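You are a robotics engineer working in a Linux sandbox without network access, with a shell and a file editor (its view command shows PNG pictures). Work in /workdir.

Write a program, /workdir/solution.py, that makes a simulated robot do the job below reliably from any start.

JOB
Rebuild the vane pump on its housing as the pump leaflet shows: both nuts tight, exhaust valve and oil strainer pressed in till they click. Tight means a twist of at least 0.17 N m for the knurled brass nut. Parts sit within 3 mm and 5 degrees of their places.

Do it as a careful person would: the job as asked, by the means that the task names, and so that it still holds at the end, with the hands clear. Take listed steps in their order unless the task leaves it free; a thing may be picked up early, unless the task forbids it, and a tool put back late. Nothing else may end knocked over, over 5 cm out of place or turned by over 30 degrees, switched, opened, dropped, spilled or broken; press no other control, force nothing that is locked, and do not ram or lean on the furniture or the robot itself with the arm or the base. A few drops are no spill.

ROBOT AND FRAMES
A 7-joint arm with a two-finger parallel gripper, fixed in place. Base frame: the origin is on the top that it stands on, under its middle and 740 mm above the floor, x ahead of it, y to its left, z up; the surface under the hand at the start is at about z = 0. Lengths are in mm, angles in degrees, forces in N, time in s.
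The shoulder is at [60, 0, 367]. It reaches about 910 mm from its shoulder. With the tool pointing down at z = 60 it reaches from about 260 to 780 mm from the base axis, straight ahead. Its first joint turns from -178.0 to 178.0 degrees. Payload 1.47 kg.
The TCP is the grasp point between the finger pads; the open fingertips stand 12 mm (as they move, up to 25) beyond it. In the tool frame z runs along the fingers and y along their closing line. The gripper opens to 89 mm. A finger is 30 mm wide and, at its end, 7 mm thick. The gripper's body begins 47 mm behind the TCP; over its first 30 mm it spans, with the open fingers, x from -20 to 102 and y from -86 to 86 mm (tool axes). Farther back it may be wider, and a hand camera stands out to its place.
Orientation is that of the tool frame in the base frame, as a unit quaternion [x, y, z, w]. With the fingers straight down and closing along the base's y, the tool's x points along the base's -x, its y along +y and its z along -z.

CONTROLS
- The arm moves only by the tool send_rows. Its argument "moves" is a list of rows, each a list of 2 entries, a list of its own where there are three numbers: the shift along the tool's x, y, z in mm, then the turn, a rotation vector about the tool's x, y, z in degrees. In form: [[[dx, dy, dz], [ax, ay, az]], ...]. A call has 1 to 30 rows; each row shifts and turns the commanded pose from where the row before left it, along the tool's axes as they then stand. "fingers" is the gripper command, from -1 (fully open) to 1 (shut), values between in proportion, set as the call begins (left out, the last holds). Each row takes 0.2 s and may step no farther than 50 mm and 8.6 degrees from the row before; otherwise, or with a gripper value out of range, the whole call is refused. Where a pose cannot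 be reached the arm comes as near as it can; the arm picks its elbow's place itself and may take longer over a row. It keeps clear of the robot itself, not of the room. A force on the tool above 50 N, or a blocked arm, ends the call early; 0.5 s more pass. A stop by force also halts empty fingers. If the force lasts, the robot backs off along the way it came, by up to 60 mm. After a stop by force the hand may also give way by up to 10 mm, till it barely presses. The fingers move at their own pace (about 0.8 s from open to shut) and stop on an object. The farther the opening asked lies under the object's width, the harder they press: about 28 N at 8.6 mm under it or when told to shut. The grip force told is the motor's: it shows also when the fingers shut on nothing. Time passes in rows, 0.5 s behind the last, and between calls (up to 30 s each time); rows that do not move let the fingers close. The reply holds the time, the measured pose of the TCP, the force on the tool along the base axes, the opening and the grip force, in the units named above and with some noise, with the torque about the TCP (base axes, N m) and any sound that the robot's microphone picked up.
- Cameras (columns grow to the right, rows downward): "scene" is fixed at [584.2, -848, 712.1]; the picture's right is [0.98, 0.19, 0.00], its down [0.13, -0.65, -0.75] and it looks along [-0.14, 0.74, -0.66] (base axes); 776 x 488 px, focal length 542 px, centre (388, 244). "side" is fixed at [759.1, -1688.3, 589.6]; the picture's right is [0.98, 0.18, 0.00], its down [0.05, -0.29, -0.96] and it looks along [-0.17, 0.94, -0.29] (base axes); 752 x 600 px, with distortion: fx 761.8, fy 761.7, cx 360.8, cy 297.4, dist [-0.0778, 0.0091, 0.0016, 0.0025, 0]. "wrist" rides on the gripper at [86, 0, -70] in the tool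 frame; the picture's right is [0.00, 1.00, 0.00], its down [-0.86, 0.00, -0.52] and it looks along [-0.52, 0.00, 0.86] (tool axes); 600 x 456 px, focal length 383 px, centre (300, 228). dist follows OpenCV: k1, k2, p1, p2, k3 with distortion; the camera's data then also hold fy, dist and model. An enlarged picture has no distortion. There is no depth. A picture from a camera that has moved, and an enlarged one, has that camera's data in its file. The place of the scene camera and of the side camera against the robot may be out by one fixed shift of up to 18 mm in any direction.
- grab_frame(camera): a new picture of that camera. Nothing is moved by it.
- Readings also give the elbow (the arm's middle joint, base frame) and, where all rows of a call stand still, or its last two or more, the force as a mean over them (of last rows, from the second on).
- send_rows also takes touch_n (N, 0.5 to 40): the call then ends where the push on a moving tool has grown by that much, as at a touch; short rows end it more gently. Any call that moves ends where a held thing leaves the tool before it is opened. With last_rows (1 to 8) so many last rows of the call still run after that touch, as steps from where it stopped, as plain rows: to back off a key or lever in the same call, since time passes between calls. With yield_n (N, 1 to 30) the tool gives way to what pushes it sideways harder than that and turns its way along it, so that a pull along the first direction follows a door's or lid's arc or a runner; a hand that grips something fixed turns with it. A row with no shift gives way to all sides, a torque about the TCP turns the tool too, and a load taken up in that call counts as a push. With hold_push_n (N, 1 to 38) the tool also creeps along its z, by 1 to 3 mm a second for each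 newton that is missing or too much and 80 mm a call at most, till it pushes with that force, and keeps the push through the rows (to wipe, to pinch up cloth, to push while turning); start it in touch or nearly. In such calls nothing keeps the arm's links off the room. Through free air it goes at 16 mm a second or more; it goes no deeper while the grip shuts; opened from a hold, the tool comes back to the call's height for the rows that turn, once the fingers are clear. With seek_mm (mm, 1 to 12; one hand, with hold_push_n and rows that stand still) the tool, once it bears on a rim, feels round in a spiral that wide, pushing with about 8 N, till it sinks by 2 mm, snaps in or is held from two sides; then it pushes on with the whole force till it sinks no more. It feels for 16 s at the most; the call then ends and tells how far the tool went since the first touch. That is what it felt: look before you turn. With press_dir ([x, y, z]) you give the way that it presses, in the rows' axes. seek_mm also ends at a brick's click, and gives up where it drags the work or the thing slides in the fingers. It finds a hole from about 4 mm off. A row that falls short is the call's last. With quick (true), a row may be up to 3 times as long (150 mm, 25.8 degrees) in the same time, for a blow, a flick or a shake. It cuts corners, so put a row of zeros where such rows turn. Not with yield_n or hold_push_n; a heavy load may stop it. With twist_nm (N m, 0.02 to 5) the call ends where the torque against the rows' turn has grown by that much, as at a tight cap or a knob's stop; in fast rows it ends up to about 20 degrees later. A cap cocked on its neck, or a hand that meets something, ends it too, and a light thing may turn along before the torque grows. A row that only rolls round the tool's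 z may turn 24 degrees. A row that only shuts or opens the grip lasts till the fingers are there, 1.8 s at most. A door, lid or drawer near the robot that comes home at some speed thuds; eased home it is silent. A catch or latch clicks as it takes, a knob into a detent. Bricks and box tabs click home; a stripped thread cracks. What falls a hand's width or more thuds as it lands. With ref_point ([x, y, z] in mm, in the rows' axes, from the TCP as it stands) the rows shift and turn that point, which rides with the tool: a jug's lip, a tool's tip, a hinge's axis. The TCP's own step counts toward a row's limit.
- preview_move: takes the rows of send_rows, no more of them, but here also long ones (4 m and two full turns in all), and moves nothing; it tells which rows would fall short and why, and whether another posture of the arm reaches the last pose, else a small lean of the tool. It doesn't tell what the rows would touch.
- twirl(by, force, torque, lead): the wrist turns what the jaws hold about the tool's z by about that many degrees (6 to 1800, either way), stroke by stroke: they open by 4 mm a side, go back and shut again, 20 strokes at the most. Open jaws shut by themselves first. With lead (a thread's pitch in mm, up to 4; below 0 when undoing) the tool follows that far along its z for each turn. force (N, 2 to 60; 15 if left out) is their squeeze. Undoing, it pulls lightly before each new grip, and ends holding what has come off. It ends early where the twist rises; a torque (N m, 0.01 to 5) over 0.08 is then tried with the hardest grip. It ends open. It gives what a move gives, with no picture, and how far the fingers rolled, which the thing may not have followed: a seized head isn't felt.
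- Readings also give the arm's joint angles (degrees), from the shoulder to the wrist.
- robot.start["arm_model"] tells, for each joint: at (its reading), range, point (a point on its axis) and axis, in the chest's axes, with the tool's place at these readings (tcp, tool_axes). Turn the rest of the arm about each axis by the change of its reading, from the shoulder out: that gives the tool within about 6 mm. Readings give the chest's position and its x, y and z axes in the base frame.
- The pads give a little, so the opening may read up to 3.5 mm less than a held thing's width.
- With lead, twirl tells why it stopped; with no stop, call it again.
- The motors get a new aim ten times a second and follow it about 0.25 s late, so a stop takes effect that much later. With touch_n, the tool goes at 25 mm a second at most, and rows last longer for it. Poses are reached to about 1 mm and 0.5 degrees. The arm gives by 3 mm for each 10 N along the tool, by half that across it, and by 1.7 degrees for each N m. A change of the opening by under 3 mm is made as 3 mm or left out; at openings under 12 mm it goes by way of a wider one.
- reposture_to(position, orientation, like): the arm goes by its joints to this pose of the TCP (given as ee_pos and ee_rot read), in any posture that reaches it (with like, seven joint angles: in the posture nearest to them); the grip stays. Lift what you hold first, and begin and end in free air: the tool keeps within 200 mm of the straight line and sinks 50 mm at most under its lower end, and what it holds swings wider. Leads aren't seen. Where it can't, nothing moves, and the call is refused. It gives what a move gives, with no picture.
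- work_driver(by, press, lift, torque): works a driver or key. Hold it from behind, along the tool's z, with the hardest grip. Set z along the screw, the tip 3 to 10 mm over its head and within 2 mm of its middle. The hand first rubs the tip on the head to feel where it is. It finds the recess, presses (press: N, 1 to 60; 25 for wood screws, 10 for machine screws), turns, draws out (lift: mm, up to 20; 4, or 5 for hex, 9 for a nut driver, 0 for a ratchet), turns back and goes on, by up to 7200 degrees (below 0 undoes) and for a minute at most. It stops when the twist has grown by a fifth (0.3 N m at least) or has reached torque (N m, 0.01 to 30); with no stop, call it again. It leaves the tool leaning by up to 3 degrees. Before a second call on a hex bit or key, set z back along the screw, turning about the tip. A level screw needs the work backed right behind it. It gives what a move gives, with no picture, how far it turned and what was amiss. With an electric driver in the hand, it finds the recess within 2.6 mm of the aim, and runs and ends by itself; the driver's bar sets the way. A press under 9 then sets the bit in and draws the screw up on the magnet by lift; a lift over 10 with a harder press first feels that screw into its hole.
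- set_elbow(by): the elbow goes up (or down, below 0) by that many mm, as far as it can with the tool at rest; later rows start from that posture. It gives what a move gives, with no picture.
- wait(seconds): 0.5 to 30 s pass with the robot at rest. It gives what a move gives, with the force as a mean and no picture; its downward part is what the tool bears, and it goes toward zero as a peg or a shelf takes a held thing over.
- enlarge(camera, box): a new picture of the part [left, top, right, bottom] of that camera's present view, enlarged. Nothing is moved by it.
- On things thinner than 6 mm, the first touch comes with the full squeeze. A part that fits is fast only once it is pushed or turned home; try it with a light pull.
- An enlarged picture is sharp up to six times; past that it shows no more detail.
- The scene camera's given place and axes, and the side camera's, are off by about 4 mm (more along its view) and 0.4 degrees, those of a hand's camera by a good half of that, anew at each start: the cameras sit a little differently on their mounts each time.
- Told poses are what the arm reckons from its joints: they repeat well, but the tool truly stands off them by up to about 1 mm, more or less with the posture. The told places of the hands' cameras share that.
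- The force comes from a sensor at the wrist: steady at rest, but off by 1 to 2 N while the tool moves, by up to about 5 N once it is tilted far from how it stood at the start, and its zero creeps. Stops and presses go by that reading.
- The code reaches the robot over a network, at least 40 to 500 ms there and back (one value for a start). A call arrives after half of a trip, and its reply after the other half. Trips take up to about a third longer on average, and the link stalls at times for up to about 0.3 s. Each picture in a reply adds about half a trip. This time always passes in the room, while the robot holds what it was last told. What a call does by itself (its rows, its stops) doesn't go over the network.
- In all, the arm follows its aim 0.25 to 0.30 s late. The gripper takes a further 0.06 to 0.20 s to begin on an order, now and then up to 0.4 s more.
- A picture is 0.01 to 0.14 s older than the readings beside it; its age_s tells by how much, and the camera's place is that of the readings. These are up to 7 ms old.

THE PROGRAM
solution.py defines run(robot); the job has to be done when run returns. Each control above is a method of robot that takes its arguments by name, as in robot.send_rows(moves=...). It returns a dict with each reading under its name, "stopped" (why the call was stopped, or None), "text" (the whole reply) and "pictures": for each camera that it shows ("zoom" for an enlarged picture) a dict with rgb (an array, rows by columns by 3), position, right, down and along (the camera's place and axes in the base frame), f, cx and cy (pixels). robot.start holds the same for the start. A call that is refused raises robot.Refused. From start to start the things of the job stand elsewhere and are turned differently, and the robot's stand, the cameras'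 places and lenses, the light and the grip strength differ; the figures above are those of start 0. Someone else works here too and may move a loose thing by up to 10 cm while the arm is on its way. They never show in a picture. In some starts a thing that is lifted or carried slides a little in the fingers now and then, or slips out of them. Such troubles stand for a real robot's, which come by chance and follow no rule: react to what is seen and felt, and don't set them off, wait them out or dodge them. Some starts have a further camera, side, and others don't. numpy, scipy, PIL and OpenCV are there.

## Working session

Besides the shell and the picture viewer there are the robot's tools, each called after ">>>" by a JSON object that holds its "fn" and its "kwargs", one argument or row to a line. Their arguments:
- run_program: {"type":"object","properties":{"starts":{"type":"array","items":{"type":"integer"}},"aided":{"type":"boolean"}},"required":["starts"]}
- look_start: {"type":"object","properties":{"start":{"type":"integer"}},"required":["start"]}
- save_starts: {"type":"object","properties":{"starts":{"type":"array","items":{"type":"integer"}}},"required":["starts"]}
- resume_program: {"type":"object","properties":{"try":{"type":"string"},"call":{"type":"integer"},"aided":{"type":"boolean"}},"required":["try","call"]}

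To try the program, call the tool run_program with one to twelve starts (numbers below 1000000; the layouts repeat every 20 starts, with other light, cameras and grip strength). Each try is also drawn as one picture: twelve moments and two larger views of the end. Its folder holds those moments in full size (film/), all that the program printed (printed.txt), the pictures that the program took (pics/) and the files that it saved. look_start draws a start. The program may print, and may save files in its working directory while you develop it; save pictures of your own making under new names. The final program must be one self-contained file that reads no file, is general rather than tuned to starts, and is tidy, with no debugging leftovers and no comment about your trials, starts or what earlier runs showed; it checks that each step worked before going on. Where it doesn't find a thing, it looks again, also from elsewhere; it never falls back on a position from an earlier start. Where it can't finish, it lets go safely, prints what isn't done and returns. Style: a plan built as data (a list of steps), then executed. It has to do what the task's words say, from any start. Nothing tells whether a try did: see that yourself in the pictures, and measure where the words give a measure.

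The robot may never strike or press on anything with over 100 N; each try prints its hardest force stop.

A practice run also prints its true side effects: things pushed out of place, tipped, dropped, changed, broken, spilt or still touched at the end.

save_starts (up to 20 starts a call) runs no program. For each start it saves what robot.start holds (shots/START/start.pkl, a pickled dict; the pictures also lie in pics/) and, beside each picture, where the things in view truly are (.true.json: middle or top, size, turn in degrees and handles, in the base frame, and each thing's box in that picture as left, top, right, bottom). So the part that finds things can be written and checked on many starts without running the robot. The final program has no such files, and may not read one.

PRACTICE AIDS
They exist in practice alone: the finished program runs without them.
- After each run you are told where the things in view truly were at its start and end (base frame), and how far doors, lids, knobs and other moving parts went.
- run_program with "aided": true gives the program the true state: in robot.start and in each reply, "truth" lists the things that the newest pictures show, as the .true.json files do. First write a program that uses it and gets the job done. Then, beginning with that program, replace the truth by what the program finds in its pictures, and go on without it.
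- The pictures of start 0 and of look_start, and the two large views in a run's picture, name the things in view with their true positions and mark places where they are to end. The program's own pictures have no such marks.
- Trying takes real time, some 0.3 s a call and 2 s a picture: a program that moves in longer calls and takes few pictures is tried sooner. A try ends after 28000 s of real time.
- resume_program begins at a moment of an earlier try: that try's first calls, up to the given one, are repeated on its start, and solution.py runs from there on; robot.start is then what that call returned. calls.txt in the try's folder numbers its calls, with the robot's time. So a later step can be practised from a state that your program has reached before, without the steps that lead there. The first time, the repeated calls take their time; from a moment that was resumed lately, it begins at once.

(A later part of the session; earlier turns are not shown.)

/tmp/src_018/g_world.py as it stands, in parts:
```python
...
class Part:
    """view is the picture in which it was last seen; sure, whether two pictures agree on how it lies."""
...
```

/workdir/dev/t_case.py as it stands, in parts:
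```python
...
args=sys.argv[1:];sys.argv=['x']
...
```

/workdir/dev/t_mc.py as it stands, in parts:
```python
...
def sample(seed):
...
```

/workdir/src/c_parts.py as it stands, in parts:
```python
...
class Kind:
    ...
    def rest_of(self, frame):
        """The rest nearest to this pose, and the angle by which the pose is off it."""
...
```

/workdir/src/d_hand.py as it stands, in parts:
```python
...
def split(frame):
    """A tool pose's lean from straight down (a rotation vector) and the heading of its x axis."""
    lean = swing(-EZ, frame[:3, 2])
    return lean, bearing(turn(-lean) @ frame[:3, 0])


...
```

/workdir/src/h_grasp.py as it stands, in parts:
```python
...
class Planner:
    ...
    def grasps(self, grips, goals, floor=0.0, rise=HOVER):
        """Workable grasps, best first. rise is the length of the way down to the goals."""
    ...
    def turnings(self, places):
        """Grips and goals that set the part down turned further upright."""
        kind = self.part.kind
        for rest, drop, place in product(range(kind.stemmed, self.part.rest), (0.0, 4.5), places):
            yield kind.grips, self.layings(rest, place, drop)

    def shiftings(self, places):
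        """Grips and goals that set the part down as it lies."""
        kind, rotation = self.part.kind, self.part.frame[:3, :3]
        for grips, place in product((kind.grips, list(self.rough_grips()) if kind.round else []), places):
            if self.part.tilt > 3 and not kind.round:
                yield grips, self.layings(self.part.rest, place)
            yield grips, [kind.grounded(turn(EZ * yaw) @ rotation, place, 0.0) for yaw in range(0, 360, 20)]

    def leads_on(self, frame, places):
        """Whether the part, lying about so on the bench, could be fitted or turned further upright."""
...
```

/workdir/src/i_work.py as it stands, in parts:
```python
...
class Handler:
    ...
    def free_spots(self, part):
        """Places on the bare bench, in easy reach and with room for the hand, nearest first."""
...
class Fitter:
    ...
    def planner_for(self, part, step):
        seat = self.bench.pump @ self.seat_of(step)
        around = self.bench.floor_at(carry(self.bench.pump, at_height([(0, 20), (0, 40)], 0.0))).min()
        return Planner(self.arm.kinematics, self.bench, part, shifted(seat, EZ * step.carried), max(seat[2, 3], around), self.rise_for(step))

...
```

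```bash
cd /workdir && sed -n 60,100p src/c_parts.py && cat src/h_grasp.py
```

```text
    """A way to hold a part.

    point has to lie between the pads, from least to depth behind the fingertips. ways are the
    closing directions, or None for any across the part's axis. gap is the room left at each
    side on the way in. Grips that are not for fitting serve only to bring a part into reach.
    give is how far the opening may read under the width while the part is held.
    """

    def __init__(self, point, width, least, depth, ways=None, gap=5.0, offsets=(0,), fitting=True, give=3.6):
        self.point, self.width, self.least, self.depth = np.array(point, float), width, least, depth
        self.ways, self.gap, self.offsets, self.fitting, self.give = ways, gap, offsets, fitting, give


class Kind:
    """A sort of part.

    rests are the directions of its frame that can point up when it lies still: first the
    assembled one; from each other one it is turned over to the one before. twins are the turns
    about its middle that leave it the same. tint bounds its colour against the bench, as
    log ratios of red and of blue to green. circles are the radii by which it is spotted.
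    crown is what tells it from its empty seat once it is fitted, where that is not its shape.
    """

    def __init__(self, name, shape, grips, tint, rests=(EZ,), twins=(), circles=(), centre=(0, 0), perch=0.0,
                 crown=None):
        self.name, self.shape, self.grips, self.tint = name, shape, grips, np.array(tint)
        self.rests, self.circles, self.perch = [unit(np.array(r, float)) for r in rests], circles, perch
        self.round, self.flat = isinstance(shape.solids[0], Lathe), isinstance(shape.solids[0], Prism)
        self.crown, self.stemmed = crown or shape, bool(shape.skin[:, 2].min() < 0)
        self.face = np.array([*centre, shape.solids[0].skin()[:, 2].max()])
        about = pose((0, 0, shape.middle[2]))
        self.twins = [np.eye(4)] + [about @ pose(rotation=turn(180 * axis)) @ inverse(about) for axis in twins]

    def yaws(self, rest):
        """Turns about the vertical that cover all the ways it can look in a rest."""
        if self.round and abs(self.rests[rest][2]) > 0.99:
            return [0]
        return range(0, 180 if len(self.twins) == 4 else 360, 4 if self.flat else 12)

    def resting(self, rest, middle, floor, yaw=0.0):
        """The pose in which the part lies on a floor of that height."""
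# ---------------------------------------------------------------- choosing a grasp

HOVER = 45.0
TIP_CLEARANCE = 1.0
PUSH, DRAG = Grip((0, 0, 0), 0, 0, 0), Grip((0, 0, 0), 0, 0, 1.3)


@dataclass
class Grasp:
    """hold is the part's pose in the tool frame; goal is its pose when it is let go; away leads from the part to free air."""
    grip: Grip
    hold: np.ndarray
    goal: np.ndarray
    away: tuple = (0.0, 0.0, HOVER)

    @property
    def opening(self):
        return self.grip.width and min(FULL_OPENING, max(12.5, self.grip.width + 2 * self.grip.gap))

    def tool_for(self, frame):
        return frame @ inverse(self.hold)


class Planner:
    """Finds the ways in which a part can be taken from where it lies.

    In the pump it is to be let go at seat, after a way down of length rise, with the fingertips above level.
    """
    TILTS = range(-64, 65, 8)

    def __init__(self, kinematics, bench, part, seat, level, rise):
        self.kinematics, self.part, self.seat, self.level, self.rise = kinematics, part, seat, level, rise
        self.bench, self.obstacles, self.screen = bench, bench.obstacles(but=part), bench.screen()
        self.floor = min(part.floor, bench.floor_at(part.middle))
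        self.rooms = {}

    def strain(self, tool, slope=0.1):
        """How awkward a tool pose is for the arm; the fingers' closing line may slope by that much at most."""
        if tool[2, 2] > -0.39 or abs(tool[2, 1]) > slope or not self.kinematics.within_reach(tool):
            return np.inf
        lean, heading = split(tool)
        roll = abs(wrap(self.kinematics.azimuth(tool) - heading))
        return np.linalg.norm(lean) + 0.03 * roll + 0.5 * max(0.0, roll - 140)

    def directions(self, grip):
        """The turns of the tool, in the part's frame, that give a grip, with their strain at the pick."""
        frame, slope = self.part.frame, min(0.5, 0.1 + np.radians(self.part.tilt))
        for (rank, way), sign in product(enumerate(grip.ways or level_ways(range(0, 180, 15))), (1, -1)):
            closing = frame[:3, :3] @ way * sign
            for tilt in self.TILTS if abs(closing[2]) < slope else ():
                along = turn(closing * tilt) @ unit(closing * closing[2] - EZ)
                rotation = np.column_stack([np.cross(closing, along), closing, along])
                tool = pose(carry(frame, grip.point) - along * (tip_length(grip.width) - grip.least), rotation)
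                strain = self.strain(tool, slope)
                if np.isfinite(strain):
                    yield frame[:3, :3].T @ rotation, strain + 0.3 * rank * bool(grip.ways)

    def options(self, grips, goals, floor):
        """All grasps in which the fingertips stay above the floors at both ends, with their costs."""
        for grip in grips:
            offsets, span = np.array(grip.offsets, float), grip.width / 2 + grip.gap + 7
            for rotation, strain in self.directions(grip):
                fingers = pose(grip.point, rotation)
                hold = pose(EZ * tip_length(grip.width)) @ inverse(fingers)
                for goal in goals:
                    cost, depths = strain + 1.5 * self.strain(goal @ fingers), grip.depth
                    if not np.isfinite(cost):
                        continue
                    for frame, level in ((self.part.frame, self.floor), (goal, floor)):
                        across, aslant, along, height = frame[2] @ fingers
                        corners = height - offsets * across - FINGER_HALF_WIDTH * abs(across) - span * abs(aslant)
                        depths = np.minimum(depths, (corners - level - TIP_CLEARANCE) / -along)
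                    for offset, deepest in zip(offsets, depths):
                        for depth in np.arange(deepest, grip.least - 0.01, -8):
                            yield (cost + max(offset / 2, -2 * offset) + 40 * (1 - depth / grip.depth),
                                   Grasp(grip, shifted(hold, (offset, 0, -depth)), goal))

    def room(self, grasp, frame, away):
        """The room that the hand has at a pose of the part and on the way away from it; below 0 if the arm can't."""
        tool, away = grasp.tool_for(frame), np.array(away)
        key = (*tool[:3, 3].round(), *tool[:3, :2].round(2).flat, *away, grasp.opening)
        if key not in self.rooms:
            room = carry(tool, hand_at(grasp.opening).body)[:, 2].min() - 3
            for gone in np.arange(0, np.linalg.norm(away) - 5, 15):
                for width in {grasp.opening, grasp.grip.width} if room > 0 else ():
                    room = min(room, self.obstacles.hand_room(hand_at(width), shifted(tool, unit(away) * gone)))
            for end in (tool, shifted(tool, away)):
                if room > 0:
                    joints = self.kinematics.natural(end)
                    if not self.kinematics.allows(joints, 5) or self.obstacles.link_room(self.kinematics.link_points(joints)) < 0:
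                        room = -1.0
            self.rooms[key] = room
        return self.rooms[key]

    def grasps(self, grips, goals, floor=0.0, rise=HOVER):
        """Workable grasps, best first. rise is the length of the way down to the goals."""
        found, skin = [], self.part.kind.shape.skin[::3]
        for cost, grasp in sorted(self.options(grips, goals, floor), key=lambda option: option[0]):
            if len(found) >= 12 and (cost > min(total for total, _ in found) or len(found) >= 60):
                break
            pick = self.room(grasp, self.part.frame, grasp.away)
            place = self.room(grasp, grasp.goal, EZ * rise) if pick > 0.7 else -1.0
            if place > 0.7 and hand_at(grasp.grip.width).distance(carry(grasp.hold, skin)).min() > -0.3:
                eye = (grasp.tool_for(self.part.frame) @ CAMERA)[:3, 3] + EZ * HOVER
                hidden = self.screen.hides(carry(self.part.frame, skin), eye).mean()
                found.append((cost + 60 / pick + 20 / place + 40 * hidden, grasp))
        return [grasp for _, grasp in sorted(found, key=lambda option: option[0])]

    def fitting_grasps(self):
        kind = self.part.kind
        twins = [pose(yaw=yaw) for yaw in range(0, 360, 15)] if kind.round else kind.twins
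        return self.grasps([grip for grip in kind.grips if grip.fitting], [self.seat @ twin for twin in twins], self.level, self.rise)

    def rough_grips(self):
        """Grips of a lying round part by its two outermost points in any level direction."""
        frame, skin = self.part.frame, self.part.kind.shape.skin
        for way in level_ways(range(0, 180, 6)) @ frame[:3, :3]:
            extent = skin @ way
            ends = [skin[abs(extent - end) < 0.3].mean(0) for end in (extent.min(), extent.max())]
            if angle_between(way, ends[1] - ends[0]) < 25:
                yield Grip(np.mean(ends, 0), np.ptp(extent), 3, 7, [way], 3.5, (0, 4, -4, 7, -7, 9, -9))

    def layings(self, rest, place, drop=0.0):
        kind = self.part.kind
        return [kind.resting(rest, place, drop, yaw) @ twin for yaw in range(0, 360, 20) for twin in kind.twins]

    def turnings(self, places):
        """Grips and goals that set the part down turned further upright."""
        kind = self.part.kind
        for rest, drop, place in product(range(kind.stemmed, self.part.rest), (0.0, 4.5), places):
            yield kind.grips, self.layings(rest, place, drop)

    def shiftings(self, places):
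        """Grips and goals that set the part down as it lies."""
        kind, rotation = self.part.kind, self.part.frame[:3, :3]
        for grips, place in product((kind.grips, list(self.rough_grips()) if kind.round else []), places):
            if self.part.tilt > 3 and not kind.round:
                yield grips, self.layings(self.part.rest, place)
            yield grips, [kind.grounded(turn(EZ * yaw) @ rotation, place, 0.0) for yaw in range(0, 360, 20)]

    def leads_on(self, frame, places):
        """Whether the part, lying about so on the bench, could be fitted or turned further upright."""
        later, kind = copy(self), self.part.kind
        for yaw in (-12, 12):
            later.part, later.floor = Part(kind, nudged(frame, (0, 0, 0, 0, 0, yaw))), 0.0
            if not (later.fitting_grasps() or any(later.grasps(*choice) for choice in later.turnings(places))):
                return False
        return True

    def staging_grasps(self, places):
        """Grasps that bring the part to one of these places on the bench, from where it is easier to take."""
        makeshift = []
        for grips, goals in chain(self.turnings(places), self.shiftings(places)):
            while grasps := self.grasps(grips, goals):
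                makeshift, best = makeshift or grasps, grasps[0].goal
                if self.leads_on(best, places):
                    return grasps
                goals = [goal for goal in goals if np.linalg.norm(change_between(best, goal)[3:]) > 50]
        return makeshift

    def crowding(self, stroke):
        """How hard the part is to get at after it has been pushed by a stroke; tall things count as nearer."""
        part, shape = self.part, self.part.kind.shape
        rooms = [self.obstacles.part_room(shape, shifted(part.frame, stroke * share + 3 * EZ)) for share in np.linspace(0, 1, 9)]
        floors = self.bench.floor_at(part.skin + stroke)
        if stroke.any() and (min(rooms) < min(rooms[0], 0.5) - 0.2 or np.ptp(floors) > 0 or floors[0] > self.floor + 1):
            return np.inf
        middle, points = part.middle + stroke, self.obstacles.points[self.obstacles.points[:, 2] > floors[0] + 1]
        room = (np.linalg.norm((points - middle)[:, :2], axis=1) - 0.6 * points[:, 2].clip(0, 110)).min() - shape.radius
        reach = np.linalg.norm((middle - self.kinematics.shoulder)[:2])
        return np.clip([30 - room, (reach - 700) / 3, (260 - reach) / 3, 2 * (60 - self.bench.fence.room(middle))], 0, None).sum()

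    def stances(self):
        """Poses of the shut hand with a level edge of the fingertips at the origin, each with its bearing and strain."""
        tips = hand_at(0).corners[hand_at(0).corners[:, 2] > tip_length(0) - 1]
        for way, lean, roll in product(range(0, 360, 15), (0, 20, 32, 44, 54, 63), (0, 90, 180, 270)):
            tool = tool_pose((0, 0, 0), way + roll, at_height(polar(lean, way), 0.0))
            ends, along = carry(tool, tips), at_height(polar(1, way), 0.0)
            edge = ends[ends[:, 2] < ends[:, 2].min() + 0.1]
            for aside in (0, 0.4, -0.4) if lean or not roll else ():
                stance = shifted(tool, aside * np.ptp(edge @ along) * along - edge.mean(0))
                strain = self.strain(shifted(stance, self.part.middle), 1.0)
                if np.isfinite(strain):
                    yield stance, way, strain + 100 * abs(aside)

    def from_behind(self, stance, way):
        """Tool poses just behind the part, by its foot or its top, with the ways away from there."""
        part = self.part
        skin, backs = part.skin[::5], np.arange(0, part.kind.shape.radius + 45, 1.5)
        for height in sorted({self.floor + 1.5, max(self.floor + 1.5, skin[:, 2].max() - 4)}):
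            tool = shifted(stance, (*part.middle[:2], height))
            points = carry(inverse(tool), skin + backs[:, None, None] * way)
            near = hand_at(0).distance(points.reshape(-1, 3)).reshape(len(backs), -1).min(1) < 2.5
            yield shifted(tool, -way * (backs[near].max(initial=0) + 1.5)), EZ * HOVER

    def from_above(self, stance, way):
        """Tool poses on top of the part, at its middle or by its leading edge, with the ways away from there."""
        kind, skin = self.part.kind, self.part.skin
        top = skin[skin[:, 2] > skin[:, 2].max() - 0.5]
        points = [top.mean(0)] * (not kind.flat) + [top[(top @ way).argmax()] * 0.9 + top.mean(0) * 0.1] * (not kind.round)
        aways = [EZ * HOVER] + [EZ * 22 - 70 * stance[:3, 2] * (1, 1, 0)] * int(stance[2, 2] > -0.8)
        for point, away in product(points, aways):
            yield shifted(stance, point), away

    def shoves(self):
        """Ways to slide the part to where it is easier to get at: pushed from behind, or else dragged under the fingertips."""
        part, options, stances, now = self.part, [], list(self.stances()), self.crowding(np.zeros(3))
        for angle, length in product(range(0, 360, 15), (25, 45, 75)):
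            stroke = at_height(polar(length, angle), 0.0)
            crowding = self.crowding(stroke)
            for stance, way, strain in stances if crowding < max(now - 2, 1) else ():
                cost = strain + length / 4 + 4 * crowding
                options.append((cost + 90 + 200 * part.kind.round, DRAG, stance, stroke))
                if (way - angle) % 90 == 0:
                    options.append((cost, PUSH, stance, stroke))
        for _, grip, stance, stroke in sorted(options, key=lambda option: option[0]):
            for tool, away in (self.from_above if grip is DRAG else self.from_behind)(stance, unit(stroke)):
                grasp = Grasp(grip, inverse(tool) @ part.frame, shifted(part.frame, stroke), tuple(away))
                if all(self.room(grasp, shifted(part.frame, stroke * share), away) > 1 for share in (0, 1, 0.5, 0.15, 0.3, 0.7, 0.85)):
                    yield grasp
```

```bash
cd /workdir && cat src/i_work.py src/z_run.py
```

```text
# ---------------------------------------------------------------- handling the parts

class Handler:
    """Picks parts up, carries them and sets them down.

    spot is where the part in work was last known to be; misses are the tool poses at which picks
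    have failed; away leads back to free air while the hand is down at a part.
    """

    def __init__(self, finder):
        self.finder, self.eyes, self.arm, self.bench = finder, finder.eyes, finder.arm, finder.bench
        self.kind = self.grasp = self.spot = self.away = None
        self.misses = []

    @property
    def frame(self):
        """The pose of the held part."""
        return self.arm.tool @ self.grasp.hold

    def rise(self, height, speed=80.0):
        self.arm.move(shifted(self.arm.aim, EZ * height), speed)

    def has_failed(self, tool):
        return sum(np.linalg.norm((tool - miss)[:3, 3]) < 15 and abs(tool[:3, 1] @ miss[:3, 1]) > 0.94 for miss in self.misses) > 1

    def approach(self, part, grasps):
        """Brings the open hand over a part for the first of these grasps that the arm can get to."""
        obstacles, barred = self.bench.obstacles(), []
        for grasp in grasps:
            tool = grasp.tool_for(part.frame)
            if len(barred) > 12:
                break
            if self.has_failed(tool) or any(np.linalg.norm(change_between(tool, other)) < 10 for other in barred):
                continue
            if abs(self.arm.opening - grasp.opening) > 3:
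                self.arm.open_to(grasp.opening)
            try:
                self.arm.travel(shifted(tool, grasp.away), obstacles, onward=[tool])
            except NoWay:
                barred.append(tool)
                continue
            note('grasp', part.kind.name, grasp.grip.width, carry(grasp.hold, grasp.grip.point), 'pick', np.linalg.norm(split(tool)[0]), split(tool)[1], 'place', np.linalg.norm(split(grasp.tool_for(grasp.goal))[0]), split(grasp.tool_for(grasp.goal))[1])
            return grasp
        raise NoWay(f"the hand cannot get at the {part.kind.name}")

    def confirm(self, part):
        """Takes a last look at a part from just above it and gives it as it lies now."""
        kind = part.kind
        view = self.eyes.screened(self.eyes.snap(part.middle, kind.shape.radius + 15))
        self.bench.forget(part)
        if part.sure and view.shows(part.skin).mean() < 0.6:
            return part
        seen = best_of(settle(view, kind, frame) for frame in [part.frame] + best_matches(view, kind.shape, [part.frame], 6))
        note('hover', seen.middle, seen.middle - part.middle, seen.quality)
        if seen.quality < 0.9:
            rivals = [other for other in self.finder.spot_all(view, lookalikes(kind))
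                      if not part.sure or abs(other.middle[2] - part.middle[2]) < 1]
            rival = best_of([seen] + rivals)
            if rival.quality > max(BELIEVABLE, seen.quality + 0.05) and not seen.lies_like(rival):
                note('rival', rival.kind.name, rival.middle, rival.kind.rest_of(rival.frame), rival.quality)
                self.bench.add(rival)
                raise Trouble(f"the {kind.name} lies otherwise than it seemed")
        if seen.quality < BELIEVABLE - 0.1 * part.sure:
            raise Trouble(f"the {kind.name} is not where it was seen")
        if not part.lies_like(seen, 7):
            self.bench.add(seen)
            raise Trouble(f"the {kind.name} has moved")
        return seen

    def reach_down(self, part, grasps):
        """Lowers the fingers beside a part; gives the part as it lies and the grasp that was chosen."""
        arm = self.arm
        self.spot = part.middle
        grasp = self.approach(part, grasps)
        part = self.confirm(part)
        tool = grasp.tool_for(part.frame)
        tips = carry(tool, hand_at(grasp.opening).corners)[:, 2].min()
        overlap = part.skin[:, 2].max() - tips
        self.away = np.array(grasp.away)
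        arm.move(shifted(tool, self.away / self.away[2] * (overlap + 5)), 60)
        if not arm.follow(arm.straight(arm.corrected(tool), 12) + [arm.corrected(tool)] * 2, touch_n=4):
            if arm.tool[2, 3] - tool[2, 3] > 1.2:
                self.misses.append(tool)
                raise Trouble(f"the fingers met something beside the {part.kind.name}")
        if overlap < 4.5:
            arm.alight()
        return part, grasp

    def pick(self, part, grasps):
        arm = self.arm
        part, grasp = self.reach_down(part, grasps)
        point = carry(inverse(arm.tool) @ part.frame, grasp.grip.point) * (1, 0, 1)
        hold = shifted(grasp.hold, point - carry(grasp.hold, grasp.grip.point))
        self.kind, self.grasp = part.kind, Grasp(grasp.grip, hold, grasp.goal)
        arm.open_to(grasp.grip.width - 10)
        note('gripped', arm.opening, arm.reading['grasp_force'], arm.force, 'err', (arm.tool - grasp.tool_for(part.frame))[:3, 3])
        if not self.holding():
            self.misses.append(arm.tool)
            arm.open_to(grasp.opening)
            raise Trouble(f"the fingers did not close on the {part.kind.name} as they should")
        if part.kind.flat and part.floor > self.bench.floor_at(part.middle) + 4:
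            self.bench.posts.append(part.middle + 0.8 * (part.skin - part.middle) - EZ * np.ptp(part.skin[:, 2]))
        free, self.away = shifted(arm.aim, EZ * 12), None
        arm.glide(arm.straight(free, 25) + arm.straight(shifted(arm.aim, EZ * HOVER), 80, free))
        self.check_grip()

    def back_out(self):
        away, self.away = self.away, None
        if away is not None:
            self.arm.move(shifted(self.arm.aim, away), 60)

    def shove(self, part, shoves):
        """Slides a part along the floor and looks where it has got to."""
        arm = self.arm
        seen, grasp = self.reach_down(part, shoves)
        stroke, start = (grasp.goal - part.frame)[:3, 3], arm.tool
        arm.follow([shifted(arm.aim, -EZ * grasp.grip.depth)] * 2)
        arm.feel(shifted(arm.aim, stroke), 16, 9)
        note('shoved', stroke, (arm.tool - start)[:3, 3], arm.force)
        self.spot = seen.middle + (arm.tool - start)[:3, 3]
        arm.follow([shifted(arm.aim, 3 * EZ - unit(stroke))] * 2)
        self.back_out()
        self.finder.fallen.add(part.kind)
        self.finder.look_again(part.kind, self.spot)

    def holding(self):
        return self.grasp is not None and -1.6 < self.grasp.grip.width - self.arm.opening < self.grasp.grip.give

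    def check_grip(self):
        self.spot = self.frame[:3, 3]
        if not self.holding():
            raise Trouble(f"the {self.kind.name} has left the fingers")

    def carry_over(self, rise):
        tool = self.grasp.tool_for(self.grasp.goal)
        try:
            self.arm.travel(shifted(tool, EZ * rise), self.bench.obstacles(), (self.kind.shape, self.grasp.hold), [tool])
        finally:
            self.check_grip()

    def measure_hold(self, view=None):
        """Fits the held part in a picture, allowing for its having slid where enough of it shows beside the pads."""
        grasp, shape = self.grasp, self.kind.shape
        view = view or self.eyes.snap(carry(self.frame, shape.middle), shape.radius + 15)
        axes = view.tool[:3, :3]

        def fitted(sink, ways, slack, reach):
            frame = shifted(view.tool @ grasp.hold, -EZ * sink)
            lever = frame[:3, :3] @ -grasp.grip.point
            basis = np.block([[ways, np.radians(np.cross(axes.T, lever)).T], [np.zeros((3, 3)), axes]])
            frame = fit([view], shape, frame, basis * slack, reach)
            return agreement(view, shape, frame), inverse(view.tool) @ frame

        quality, hold = fitted(0, axes, (0.5, 0.15, 0.3, 0.05, 0.1, 0.5), 1.0)
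        note('held', carry(hold, grasp.grip.point) - carry(grasp.hold, grasp.grip.point), turn_vector(hold @ inverse(grasp.hold)), quality)
        if quality < 0.85 and (self.kind.flat or self.kind.round):
            ways = np.column_stack([np.cross(axes[:, 1], EZ), axes[:, 1], EZ])
            slid = max((fitted(sink, ways, (0.5, 0.15, 2, 0.05, 5, 1), 2.0) for sink in (0, 3, 6, 9, -3)), key=lambda match: match[0])
            note('  slid?', carry(slid[1], grasp.grip.point) - carry(grasp.hold, grasp.grip.point), turn_vector(slid[1] @ inverse(grasp.hold)), slid[0])
            if slid[0] > max(quality + 0.12, 0.6):
                quality, hold = slid
        if quality > 0.45 and grasp.grip.width - self.arm.opening < 3.6:
            grasp.hold = hold
        view.screens.append((shape, view.tool @ grasp.hold))

    def lower(self, start, way, touch):
        """Goes down from a tool pose by that far, or till it meets something; the lighter the touch, the slower at first and at last."""
        frames, gone = [], 0.0
        while gone < way:
            gone += 3.0 if 15 < gone < way - 9 else min(1.0, touch / 2)
            frames.append(shifted(start, -EZ * min(gone, way)))
        self.arm.follow(frames + frames[-1:], touch_n=touch)

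    def descend(self, tool, height, touch):
        """Goes down to a tool pose, feeling its way from a little above that height over it."""
        above = shifted(tool, EZ * (height + 9))
        self.arm.move(above, 60)
        self.lower(self.arm.corrected(above), height + 9, touch)
        note('  lower', (self.arm.tool - tool)[:3, 3], self.arm.force, bool(self.arm.reading['stopped']))

    def release(self):
        self.arm.ease()
        if self.grasp:
            self.spot = self.frame[:3, 3]
            self.arm.open_to(self.grasp.opening)
            self.grasp = None

    def free_spots(self, part):
        """Places on the bare bench, in easy reach and with room for the hand, nearest first."""
        bench = self.bench
        bare = ndimage.binary_closing(bench.bare_cells(self.eyes.overview()))
        cells = np.rint((bench.obstacles(but=part).points[:, :2] - bench.cells[0, 0, :2]) / bench.CELL).astype(int)
        bare[tuple(cells.clip(0, len(bare) - 1).T[::-1])] = False
        room = ndimage.distance_transform_edt(bare) * bench.CELL - part.kind.shape.radius
        reach = bench.distances(self.arm.kinematics.shoulder)
        cost = bench.distances(part.middle) / 4 + abs(reach - 470).clip(60) - 4 * room.clip(0, 60)
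        cost[room < 15] = np.inf
        while np.isfinite(cost.min()):
            place = bench.cells.reshape(-1, 3)[cost.argmin()]
            cost[bench.distances(place) < 110] = np.inf
            yield place

    def restage(self, planner):
        """Brings a part to where it is easier to take, turned further upright if that can be done."""
        part = planner.part
        grasps = planner.staging_grasps(list(islice(self.free_spots(part), 6)))
        note('restage', part.rest, [part.kind.rest_of(g.goal)[0] for g in grasps[:1]])
        try:
            self.pick(part, grasps)
        except NoWay:
            try:
                return self.shove(part, planner.shoves())
            finally:
                self.bench.forget(part)
        return self.set_down()

    def set_down(self):
        kind = self.kind
        self.carry_over(HOVER)
        self.measure_hold()
        self.descend(shifted(self.grasp.tool_for(self.grasp.goal), -EZ * 2.2), 5, 1.5)
        self.release()
        self.rise(HOVER)
        self.finder.look_again(kind, self.spot)

    def put_away(self):
        """Sets the held part down on the bench, the way up that it was to be let go."""
        kind, goal = self.kind, self.grasp.goal
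        for place, yaw in product(islice(self.free_spots(Part(kind, self.frame)), 3), (0, 60, -60, 120, -120)):
            self.grasp.goal = kind.grounded(turn(EZ * yaw) @ goal[:3, :3], place, 0.0)
            try:
                return self.set_down()
            except NoWay:
                if not self.grasp:
                    return None
        raise NoWay(f"there is no place to set the {kind.name} down")

    def get_clear(self):
        """Draws the hand up out of the work and sets down what it still holds."""
        arm = self.arm
        arm.ease()
        if not self.holding():
            self.release()
        self.back_out()
        lowest = carry(arm.tool, hand_at(arm.opening).corners)[:, 2].min()
        if self.grasp:
            lowest = min(lowest, carry(self.frame, self.kind.shape.skin)[:, 2].min())
        clear = STUD_TOP + 25 if np.linalg.norm((arm.tool - self.bench.pump)[:2, 3]) < 90 else HOVER + 10
        if lowest < clear - 3:
            self.rise(clear - lowest, 30 if self.grasp else 60)
        if self.grasp:
            self.put_away()

    def withdraw(self):
        self.release()
        self.get_clear()

    def stand_back(self):
        """Lets go of anything still held, on whatever is under it, and lifts the hand well clear."""
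        if self.holding():
            self.lower(self.arm.aim, self.arm.aim[2, 3], 2)
        self.withdraw()
        self.rise(max(0.0, 200 - self.arm.aim[2, 3]))


# ---------------------------------------------------------------- fitting the parts

FIRMEST = 44.0


@dataclass
class Step:
    """A part and its seat in the pump's frame.

    mouth is how far above its seat the part first meets the pump; proud, how far above its
    seat it stops by itself; drop, how far above that it is let go, for the fingers' sake.
    finish is what is done to it from there. straddle is the opening at which the fingertips
    can press on it. host is the fitted part that takes it, where that is not the housing.
    Where it sticks, it is worked in with the force push, and turned by twist at each step.
    """
    kind: Kind
    seat: tuple
    mouth: float
    proud: float = 0.0
    drop: float = 0.0
    straddle: float = 0.0
    finish: Callable = None
    host: Kind = None
    push: float = 7.0
    twist: float = 0.0

    @property
    def carried(self):
        """How far above its seat the part is carried."""
        return self.proud + self.drop


class Fitter:
    """Carries out the steps. pump is the pump's pose as last seen from close by."""
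    TRIES = 12

    def __init__(self, robot, kinds):
        self.robot, self.arm = robot, Arm(robot)
        self.bench = Bench(self.arm.kinematics.shoulder)
        self.eyes = Eyes(robot, self.arm, self.bench)
        self.finder = Finder(self.eyes, kinds)
        self.hand = Handler(self.finder)
        self.pump = None

    def seat_of(self, step):
        """A step's seat in the pump's frame, following its host's play; a round part's x axis points outward."""
        for part in self.bench.fitted:
            if part.kind is step.host:
                host = inverse(self.bench.pump) @ part.frame
                return pose(host[:3, 3] * (1, 1, 0), yaw=wrap(bearing(host[:3, 0]), 180)) @ pose(step.seat)
        return pose(step.seat, yaw=bearing(step.seat) * step.kind.round)

    def measure_pump(self, view):
        assembly = self.bench.assembly()
        frame = fit([view], assembly, self.bench.pump, (0.7, 0.7, 0.3, 0, 0, 0.2), 1.8)
        note('pump', (frame - self.bench.pump)[:3, 3], turn_vector(frame @ inverse(self.bench.pump))[2], agreement(view, assembly, frame))
        self.pump = frame if agreement(view, assembly, frame) > 0.45 else self.bench.pump

    def planner_for(self, part, step):
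        seat = self.bench.pump @ self.seat_of(step)
        around = self.bench.floor_at(carry(self.bench.pump, at_height([(0, 20), (0, 40)], 0.0))).min()
        return Planner(self.arm.kinematics, self.bench, part, shifted(seat, EZ * step.carried), max(seat[2, 3], around), self.rise_for(step))

    @staticmethod
    def rise_for(step):
        """How far above its goal a part is clear of the studs."""
        return max(HOVER, STUD_TOP + 22 - step.seat[2] - step.carried - step.kind.shape.skin[:, 2].min())

    def fetch(self, step):
        """Takes the step's part in a grasp that can fit it, setting it down in between if need be."""
        for _ in range(5):
            part = self.finder.find(step.kind, self.hand.spot)
            planner = self.planner_for(part, step)
            try:
                return self.hand.pick(part, planner.fitting_grasps())
            except NoWay:
                self.hand.restage(planner)
        raise Trouble(f"the {step.kind.name} cannot be taken the right way")

    def height(self, step):
        """How far the held part is above its seat."""
        middle = step.kind.shape.middle
        return carry(self.hand.frame, middle)[2] - carry(self.pump @ self.seat_of(step), middle)[2]

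    def insert(self, step):
        """Brings the held part over the pump and lowers it; where it is stopped short, feels for the way in."""
        arm, hand, grasp = self.arm, self.hand, self.hand.grasp
        hand.carry_over(self.rise_for(step))
        view = self.eyes.snap(carry(hand.frame, step.kind.shape.middle) - EZ * 25, 62)
        hand.measure_hold(view)
        self.measure_pump(view)
        past = 0.0 if step.drop else 1.2
        tool = grasp.tool_for(self.pump @ inverse(self.bench.pump) @ grasp.goal)
        touch = min(3.5, step.push / 2)
        hand.descend(shifted(tool, -EZ * past), step.mouth - step.carried + past, touch)
        worm, seek, look = partial(self.work_in, step), partial(arm.seek, force=4), hand.measure_hold
        for remedy in (worm, look, worm, partial(seek, 2.5), worm, partial(seek, 4), worm, worm, look):
            if not self.is_down(step):
                remedy()
                note('  remedy', getattr(remedy, 'func', remedy).__name__, self.height(step), arm.force)
            if not self.is_down(step):
                hand.lower(arm.aim, self.height(step) - step.carried + past, touch)
        note('  down', self.height(step) - step.carried, (arm.tool - tool)[:3, 3], arm.force)
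        if not self.is_down(step):
            raise Trouble(f"the {step.kind.name} does not go in")

    def work_in(self, step):
        """Works a stuck part down, turning it so that the fingers move away from the studs."""
        askew = wrap(bearing(self.pump[:3, 1]) - bearing(self.arm.aim[:3, 1]), 180)
        pivot = pose(self.hand.frame[:3, 3])
        self.arm.worm(step.push, pivot @ pose(yaw=np.copysign(step.twist, askew)) @ inverse(pivot))

    def is_down(self, step):
        self.hand.check_grip()
        return self.height(step) < step.carried + 1.3

    def fingertips_over(self, point, heading, opening):
        """The upright tool pose with the fingertips at a point of the pump's frame."""
        return tool_pose(carry(self.pump, point) + EZ * tip_length(opening), heading)

    def fingertip_height(self):
        return self.arm.tool[2, 3] - tip_length(self.arm.opening) - self.pump[2, 3]

    def reach_for(self, point, opening, headings):
        """Brings the empty hand, upright, with its fingertips to a point of the pump's frame."""
        arm, obstacles = self.arm, self.bench.obstacles()
        self.hand.withdraw()
        arm.open_to(opening)
        for heading in headings:
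            tool = self.fingertips_over(point, heading, opening)
            with suppress(NoWay):
                if obstacles.hand_room(hand_at(opening), tool) > 1:
                    arm.travel(shifted(tool, EZ * max(10, STUD_TOP + 25 - point[2])), obstacles, onward=[tool])
                    return arm.move(tool, 50)
        raise Trouble("there is no room for the hand at the pump")

    def touch_top(self, step, height):
        """Lowers the fingertips onto a part that stands up to that height above its seat."""
        arm = self.arm
        headings = bearing(self.pump[:3, 0]) + np.array([0, 180, 30, 210, -30, 150])
        headings = sorted(headings, key=lambda heading: abs(wrap(heading - arm.kinematics.azimuth(self.pump))) > 90)
        self.reach_for(carry(self.seat_of(step), step.kind.face + EZ * (height + 4.5)), step.straddle, headings)
        arm.feel(shifted(arm.aim, -EZ * (height + 6)), 7, 3)

    def press_flush(self, step):
        """Pushes the seal into its recess."""
        self.touch_top(step, step.proud + 1)
        for force in (26, FIRMEST):
            self.arm.bear(force)
            note('press', force, self.fingertip_height(), self.arm.force)
            if self.fingertip_height() < HOUSING.solids[0].high + 1.2:
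                return
        raise Trouble("the seal does not go flush")

    def tighten(self, step):
        """Runs a nut down its thread till the twist is well over what counts as tight."""
        arm = self.arm
        headings = arm.kinematics.azimuth(self.pump) + np.array([40, 0, 80])
        self.reach_for(np.add(step.seat, EZ * (step.proud + 7)), 35, headings)
        for _ in range(8):
            reply = arm.take_in(self.robot.twirl(by=1800, force=15, torque=NUT_TWIST, lead=NUT_LEAD))
            note('twirl', self.fingertip_height(), arm.joints, arm.opening, arm.force)
            if "torque asked for" in (reply["stopped"] or ""):
                return
            if self.fingertip_height() < step.seat[2] + 2:
                break
        raise Trouble("the nut does not come tight")

    def press_in(self, step):
        """Pushes a plug home till it clicks: in the grip, and if that is not enough, with the shut fingers."""
        arm = self.arm
        if self.hand.holding():
            arm.bear(26, lambda: arm.clicked or self.height(step) < -2)
            note('push', self.height(step), arm.force, arm.opening, arm.clicked)
            self.hand.withdraw()
        if not arm.clicked:
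            self.touch_top(step, step.proud)
            arm.bear(FIRMEST, lambda: arm.clicked)
            note('press', self.fingertip_height(), arm.force, arm.clicked)
        if not arm.clicked and abs(self.fingertip_height() - step.seat[2] - step.kind.face[2] + 0.5) > 0.7:
            raise Trouble(f"the {step.kind.name} does not click")

    def sight(self, view, step, height):
        """The step's part, if the view shows it at that height above its seat."""
        kind, seat = step.kind, shifted(self.seat_of(step), EZ * height)
        view.screens[1:] = [(kind.shape, self.pump @ seat)]
        self.measure_pump(view)
        view.screens[1:] = [(self.bench.assembly(), self.pump), (SHAFT, self.pump)]
        frame = fit([view], kind.crown, self.pump @ seat, (1, 1, 0.2, 0, 0, 2), 1.5)
        found = inverse(self.pump) @ frame
        error, quality = change_between(seat, found), agreement(view, kind.crown, frame)
        coloured = kind is STRAINER or colour_share(view, kind.crown, kind.tint, frame) > 0.3
        note('sight', height, error, quality, colour_share(view, kind.crown, kind.tint, frame))
        if quality > 0.5 and coloured and np.linalg.norm(error[:3]) < 2.5:
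            return Part(kind, self.bench.pump @ found, quality - 0.1 * np.linalg.norm(error[:3]))
        return None

    def inspect(self, step):
        """The step's part at or above its seat, as seen from where the hand is or else from either side."""
        point, radius = carry(self.pump @ self.seat_of(step), step.kind.shape.middle), max(45, step.kind.shape.radius + 12)
        across = bearing(self.pump[:3, 1])
        for side in (None, across, across + 180):
            view = self.eyes.snap(point, radius) if side is None else self.eyes.look(point, radius, 220, [side])
            if part := best_of(filter(None, (self.sight(view, step, height) for height in {0, step.proud}))):
                return part
        stuck = filter(None, (self.sight(view, step, height) for height in np.arange(2, step.mouth + 1, 2)))
        return best_of(part for part in stuck if part.quality > 0.55)

    def rise_of(self, part, step):
        return part.frame[2, 3] - self.bench.pump[2, 3] - step.seat[2]

    def carry_out(self, step):
        """Does a step, trying again after a mishap, till the part is seen at its seat."""
        hand = self.hand
        hand.spot, self.pump = self.bench.pump[:3, 3], self.bench.pump
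        brought = finished = False
        for _ in range(self.TRIES):
            try:
                hand.get_clear()
                part = self.inspect(step) if brought else None
                if part and self.rise_of(part, step) < 1.5 and (finished or not step.finish):
                    return self.bench.fitted.append(part)
                finished = False
                if not part:
                    note('fetch', brought)
                    brought = False
                    self.fetch(step)
                    brought, self.arm.clicked = True, False
                    self.insert(step)
                elif self.rise_of(part, step) > step.proud + 1.5:
                    note('TAMP', self.rise_of(part, step))
                    self.touch_top(step, self.rise_of(part, step))
                    self.arm.bear(12)
                if step.finish:
                    step.finish(self, step)
                hand.release()
                finished = True
            except (Trouble, self.robot.Refused) as trouble:
                print(f"Trying again: {trouble}.")
                note('TROUBLE', trouble)
                self.finder.fallen.add(step.kind)
        raise Trouble(f"the {step.kind.name} could not be fitted")


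# ---------------------------------------------------------------- the plan

def stage(rotor, ring, vane, level, height, drop):
    return [Step(rotor, (0, 0, level), mouth=SHAFT_TOP - level, straddle=24),
            Step(ring, (0, 0, level), mouth=STUD_TOP - level, straddle=66),
            *(Step(vane, (x, 0, level), mouth=height, drop=drop, host=rotor) for x in (-19.9, 19.9))]


def make_plan():
    """The leaflet's steps, in its order."""
    return [Step(SEAL, (0, 0, 28), mouth=57, proud=5.2, drop=5.3, straddle=17.5, finish=Fitter.press_flush, push=4, twist=4),
            *stage(TALL_ROTOR, TALL_RING, BROWN_VANE, level=34, height=26, drop=13.8),
            Step(PLATE, (0, 0, 60), mouth=STUD_TOP - 60, drop=4.2, straddle=40),
            *stage(SHORT_ROTOR, SHORT_RING, GREEN_VANE, level=66, height=16, drop=11.1),
            Step(COVER, (0, 0, 82), mouth=STUD_TOP - 82, straddle=40),
            *(Step(WASHER, (*stud, 90), mouth=STUD_TOP - 90, drop=8.2, straddle=9) for stud in STUDS),
            *(Step(NUT, (*stud, 91.6), mouth=STUD_TOP - 91.6, proud=5.5, straddle=9, finish=Fitter.tighten) for stud in STUDS),
            Step(STRAINER, (*STRAINER_PORT, 90), mouth=7, proud=4.2, finish=Fitter.press_in, host=COVER),
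            Step(VALVE, (*VALVE_PORT, 90), mouth=7, proud=4.6, finish=Fitter.press_in, host=COVER, push=15)]


def execute(fitter, plan):
    """Does the steps in their order; gives those that are left undone."""
    left = list(plan)
    try:
        fitter.finder.take_stock()
        while left:
            note('=====', left[0].kind.name, fitter)
            fitter.carry_out(left[0])
            left.pop(0)
    except (Trouble, Missing, fitter.robot.Refused) as trouble:
        print(f"Giving up: {trouble}.")
    return left


def run(robot):
    plan = make_plan()
    fitter = Fitter(robot, [step.kind for step in plan])
    left = execute(fitter, plan)
    for leave in (fitter.hand.get_clear, fitter.hand.stand_back):
        with suppress(Trouble, robot.Refused):
            leave()
    print(f"Not done: {', '.join(step.kind.name for step in left)}." if left else "The pump is rebuilt.")
```

```bash
cd /workdir && cat dev/t_mc.py dev/t_plan.py; ps aux | grep python | head
```

```text
"""Monte Carlo of dropped/moved positions: t_mc.py seed0 seed1"""
exec(open('/workdir/dev/t_case.py').read().split("if __name__=='__main__':\n  for i in eval(args")[0])
RUNS=[d.split('/')[-1] for d in sorted(_g.glob('/workdir/runs/01[56]_*')) if len(pickle.load(open(d+'/states.pkl','rb')))>=17]
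def sample(seed):
    rng=np.random.default_rng(seed);run=rng.choice(RUNS);n=int(rng.integers(17));f,plan=real(run,n);b=f.bench;step=plan[n];K=step.kind;part=f.finder.known(K)
    if part is None: return None
    O=b.obstacles(but=part);mode=rng.choice(['near','path','pump','moved'],p=[.35,.25,.2,.2])
    for _ in range(300):
        c=part.middle;s={'near':0,'path':rng.uniform(),'pump':1,'moved':0}[mode];xy=(c+(b.pump[:3,3]-c)*s)[:2]+(rng.normal(0,45 if mode=='pump' else 25,2) if mode!='moved' else polar(rng.uniform(30,100),rng.uniform(0,360)))
        rest=part.rest if mode=='moved' or K.flat else (1 if 'vane' in K.name and rng.uniform()<.8 else int(rng.integers(K.stemmed,len(K.rests))))
        p=Part(K,K.resting(rest,xy,float(b.floor_at(np.array([*xy,0]))),rng.uniform(0,360)));fl=b.floor_at(p.skin)
        if fl.max()>p.floor+.1 or b.fence.room(p.middle)<20 or p.floor>20 and K.flat: continue
        if cdist(p.skin[::3],O.points[O.points[:,2]>p.floor+.5]).min()<1.5 or K.shape.inside(carry(inverse(p.frame),O.points)).any() or np.linalg.norm(xy)<115+K.shape.radius: continue
        x,y,_=carry(inverse(b.leaflet),p.middle)
        if abs(x)<215 and y>0: continue
        part.frame=p.frame;return run,mode,f,step,part
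if __name__=='__main__':
  for seed in eval(args[0]):
    s=sample(seed)
    if not s: continue
    run,mode,f,step,part=s;t=time.time();w=carry(inverse(f.bench.pump),part.middle).round();m=part.middle.round();r=part.rest;fl=round(part.floor)
    print(seed,run[-2:],mode,step.kind.name,'rest',r,'floor',fl,'pump',w[:2],'base',m[:2],'>'.join(simulate(f,step,part)),f'{time.time()-t:.0f}s',flush=True)
"""offline: can each part of each saved layout be grasped? usage: t_plan.py 'range(20)' [seed]"""
exec(open('/workdir/dev/lib.py').read())
def note(*a): pass
NAMES={'orange shaft seal':SEAL,'tall slotted rotor':TALL_ROTOR,'tall stator ring':TALL_RING,'tall brown vane':BROWN_VANE,'short slotted rotor':SHORT_ROTOR,'short stator ring':SHORT_RING,'short green vane':GREEN_VANE,'flat middle plate':PLATE,'black end cover':COVER,'small steel washer':WASHER,'knurled brass nut':NUT,'red exhaust valve':VALVE}
class Rob:
    def __init__(s,i): s.start=pickle.load(open(f'/workdir/shots/{i}/start.pkl','rb'))
    def grab_frame(s,camera): return s.start
def setup(i):
    r=Rob(i);plan=make_plan();f=Fitter(r,[s.kind for s in plan]);b=f.bench;v=f.eyes.overview()
    import os
    if not os.path.exists(f'/tmp/fix{i}.pkl'):
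        B,_=find_base(v,v.ground(v.size/2),500);T,_=find_tray(v,B[:3,3],400);L,_=find_leaflet(v,B[:3,3],420)
        if (L-B)[:3,3]@B[:3,1]<0: B=B@pose(yaw=180)
        pickle.dump((B,T,L),open(f'/tmp/fix{i}.pkl','wb'))
    B,T,L=pickle.load(open(f'/tmp/fix{i}.pkl','rb'));things=[]
    for g in _g.glob(f'/workdir/shots/{i}/pics/*.true.json'):
        for t in json.load(open(g))['things']:
            if t['name'] in NAMES and not any(t['centre']==u['centre'] for u in things): things.append(t)
    if (T-B)[:3,3]@T[:3,0]<0: T=T@pose(yaw=180)
    e=(np.array([t for t in things if 'seal' in t['name']][0]['centre'])-carry(T,(-94,-30,0)))*(1,1,0)
    b.pump,b.tray,b.leaflet=shifted(B@pose((0,-2.3,0)),e),shifted(T,e),shifted(L,e);f.eyes.scene.error[:3]+=e@v.told[:3,:3]
    f.finder.outline_bench(v)
    for t in things:
        k=NAMES[t['name']];rest=0 if t['tilt']<20 else (2 if k is VALVE else 1)
        b.loose.append(Part(k,k.resting(rest,t['centre'],max(0,t['foot_top_z'][0]),t['yaw'])))
    return f,plan
def tilt(T): return round(np.linalg.norm(split(T)[0]))
def simulate(f,step,part):
    b=f.bench;out=[]
    for n in range(5):
        P=f.planner_for(part,step);g=P.fitting_grasps()
        if g: out.append(f'fit({tilt(g[0].tool_for(part.frame))},{tilt(g[0].tool_for(g[0].goal))},x{carry(g[0].hold,g[0].grip.point)[0]:.0f})');break
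        g=P.staging_grasps(list(islice(f.hand.free_spots(part),6)))
        if not g:
            t=time.time();g=list(islice(P.shoves(),1))
            if not g: out.append('FAIL');break
            out.append(f'{"drag" if g[0].grip is DRAG else "push"}({tilt(g[0].tool_for(part.frame))},a{np.linalg.norm(g[0].away):.0f},{(g[0].goal-part.frame)[:2,3].round()},{time.time()-t:.0f}s)');part.frame=g[0].goal;continue
        out.append(f'stage{part.kind.rest_of(g[0].goal)[0]}({tilt(g[0].tool_for(part.frame))},{tilt(g[0].tool_for(g[0].goal))},w{g[0].grip.width:.0f})');part.frame=part.kind.grounded(g[0].goal[:3,:3],carry(g[0].goal,part.kind.shape.middle),0.)
    else: out.append('LOOP')
    return out
if __name__=='__main__':
  for i in eval(sys.argv[1]):
    f,plan=setup(i);b=f.bench;t=time.time();o=[]
    if len(sys.argv)>2:
        rng=np.random.default_rng(i+100*int(sys.argv[2]))
        for p in b.loose:
            if p.kind not in(SEAL,WASHER,BROWN_VANE): p.frame=p.kind.grounded(turn(EZ*rng.uniform(0,360))@p.frame[:3,:3],p.middle,p.floor)
    for step in plan:
        part=f.finder.known(step.kind)
        if step.kind is STRAINER and f.finder.known(VALVE):
            v=f.finder.known(VALVE);b.loose.remove(v);part=Part(STRAINER,STRAINER.resting(1,v.middle,0,37*i));b.loose.append(part)
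        if part is not None:
            r=round(np.linalg.norm(part.middle[:2]-(60,0)));res=simulate(f,step,part);b.loose.remove(part)
            if step.kind is STRAINER: b.loose.append(v)
            if not(len(res)==1 and res[0].startswith(('fit(0,0','fit(8,8'))): o.append(f"{step.kind.name}@{r}:{'>'.join(res)}")
        b.fitted.append(Part(step.kind,b.pump@pose(step.seat)))
    print(i,f'{time.time()-t:.0f}s',*o,sep=' | ',flush=True)
agent    10121  0.0  0.0   4320  2664 ?        S    03:24   0:00 grep python
```

```bash
cd /workdir && cp -r src /tmp/src_ctx7 && cat dev/t_case.py | head -40; cat > /tmp/dbg.py <<'E'
exec(open('/workdir/dev/t_mc.py').read().split("if __name__=='__main__':\n  for seed")[0])
run,mode,f,step,part=sample(int(args[0]))
P=f.planner_for(part,step);places=list(islice(f.hand.free_spots(part),6))
print(part.kind.name,part.rest,part.middle,places)
K=part.kind
for n,(grips,goals) in enumerate(chain(P.turnings(places[:2]),P.shiftings(places[:2]))):
    t=time.time();g=P.grasps(grips,goals)
    print(n,len(g),K.rest_of(goals[0]),goals[0][2,3],round(time.time()-t,1),end=' ')
    if g:
        t=time.time();print(P.leads_on(g[0].goal,places[:2]),round(time.time()-t,1),Part(K,g[0].goal).floor,end='')
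    print()
E
OMP_NUM_THREADS=1 timeout 300 python3 /tmp/dbg.py 151
```

```text
"""replay real failure states: t_case.py '[0,1,2,3]'"""
import sys
args=sys.argv[1:];sys.argv=['x']
exec(open('/workdir/dev/t_plan.py').read().split("if __name__")[0])
class RunRob(Rob):
    def __init__(s,d): s.start=pickle.load(open(d+'/start.pkl','rb'))
def real(run,nfit=None):
    d='/workdir/runs/'+run;plan=make_plan();f=Fitter(RunRob(d),[s.kind for s in plan]);b=f.bench
    S=pickle.load(open(d+'/states.pkl','rb'));st=[s for s in S.values() if nfit is None or len(s['fitted'])<=nfit][-1]
    b.pump,b.tray,b.leaflet,b.posts=st['pump'],st['tray'],st['leaflet'],list(st['posts'])
    b.loose=[Part(KINDS[x[0]],x[1]) for x in st['loose']];b.fitted=[Part(KINDS[x[0]],x[1]) for x in st['fitted']]
    f.eyes.scene.error=st['serror'];f.finder.outline_bench(f.eyes.overview());return f,plan
CASES=[('016_start46','short rotor',0,(80,190),0,136),('016_start47','exhaust valve',2,(468,-697),0,-110),('016_start57','green vane',0,(284,-453),8,60),('016_start58','green vane',1,(376,-153),8,62),('016_start57','green vane',1,(237,-498),0,None)]
def case(i):
    run,name,rest,xy,floor,yaw=CASES[i];K=KINDS[name];f,plan=real(run);b=f.bench
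    near=[p for p in b.loose if np.linalg.norm(p.middle[:2]-xy)<15];b.loose=[p for p in b.loose if p not in near and (p.kind is not K or 'vane' in name)]
    part=Part(K,K.resting(rest,xy,floor,yaw)) if yaw is not None else near[0];b.loose.append(part);return f,plan[len(b.fitted)],part
if __name__=='__main__':
  for i in eval(args[0]):
    f,step,part=case(i);t=time.time()
    print(CASES[i][0],step.kind.name,part.middle,part.rest,carry(inverse(f.bench.pump),part.middle),round(bearing((inverse(f.bench.pump)@part.frame)[:3,0])),simulate(f,step,part),f'{time.time()-t:.0f}s',flush=True)
green vane 1 [ 234.38 -404.03   84.27] [array([  47.8, -504.1,    0. ]), array([  -6.2, -408.1,    0. ]), array([ 317.8, -396.1,    0. ]), array([ -66.2, -504.1,    0. ]), array([-108.2, -366.1,    0. ]), array([  -6.2, -600.1,    0. ])]
0 0 (0, 0.0) 0.0 0.4 
1 0 (0, 0.0) 0.0 0.4 
2 0 (0, 0.0) 4.5 0.4 
3 0 (0, 0.0) 4.5 0.5 
4 60 (1, 5.4991802776964735e-11) 2.5 0.6 True 2.0 0.0
5 60 (1, 5.4991802776964735e-11) 2.5 0.6 False 2.6 0.0
6 0 (1, 5.4991802776964735e-11) 2.5 0.0 
7 0 (1, 5.4991802776964735e-11) 2.5 0.0 
```

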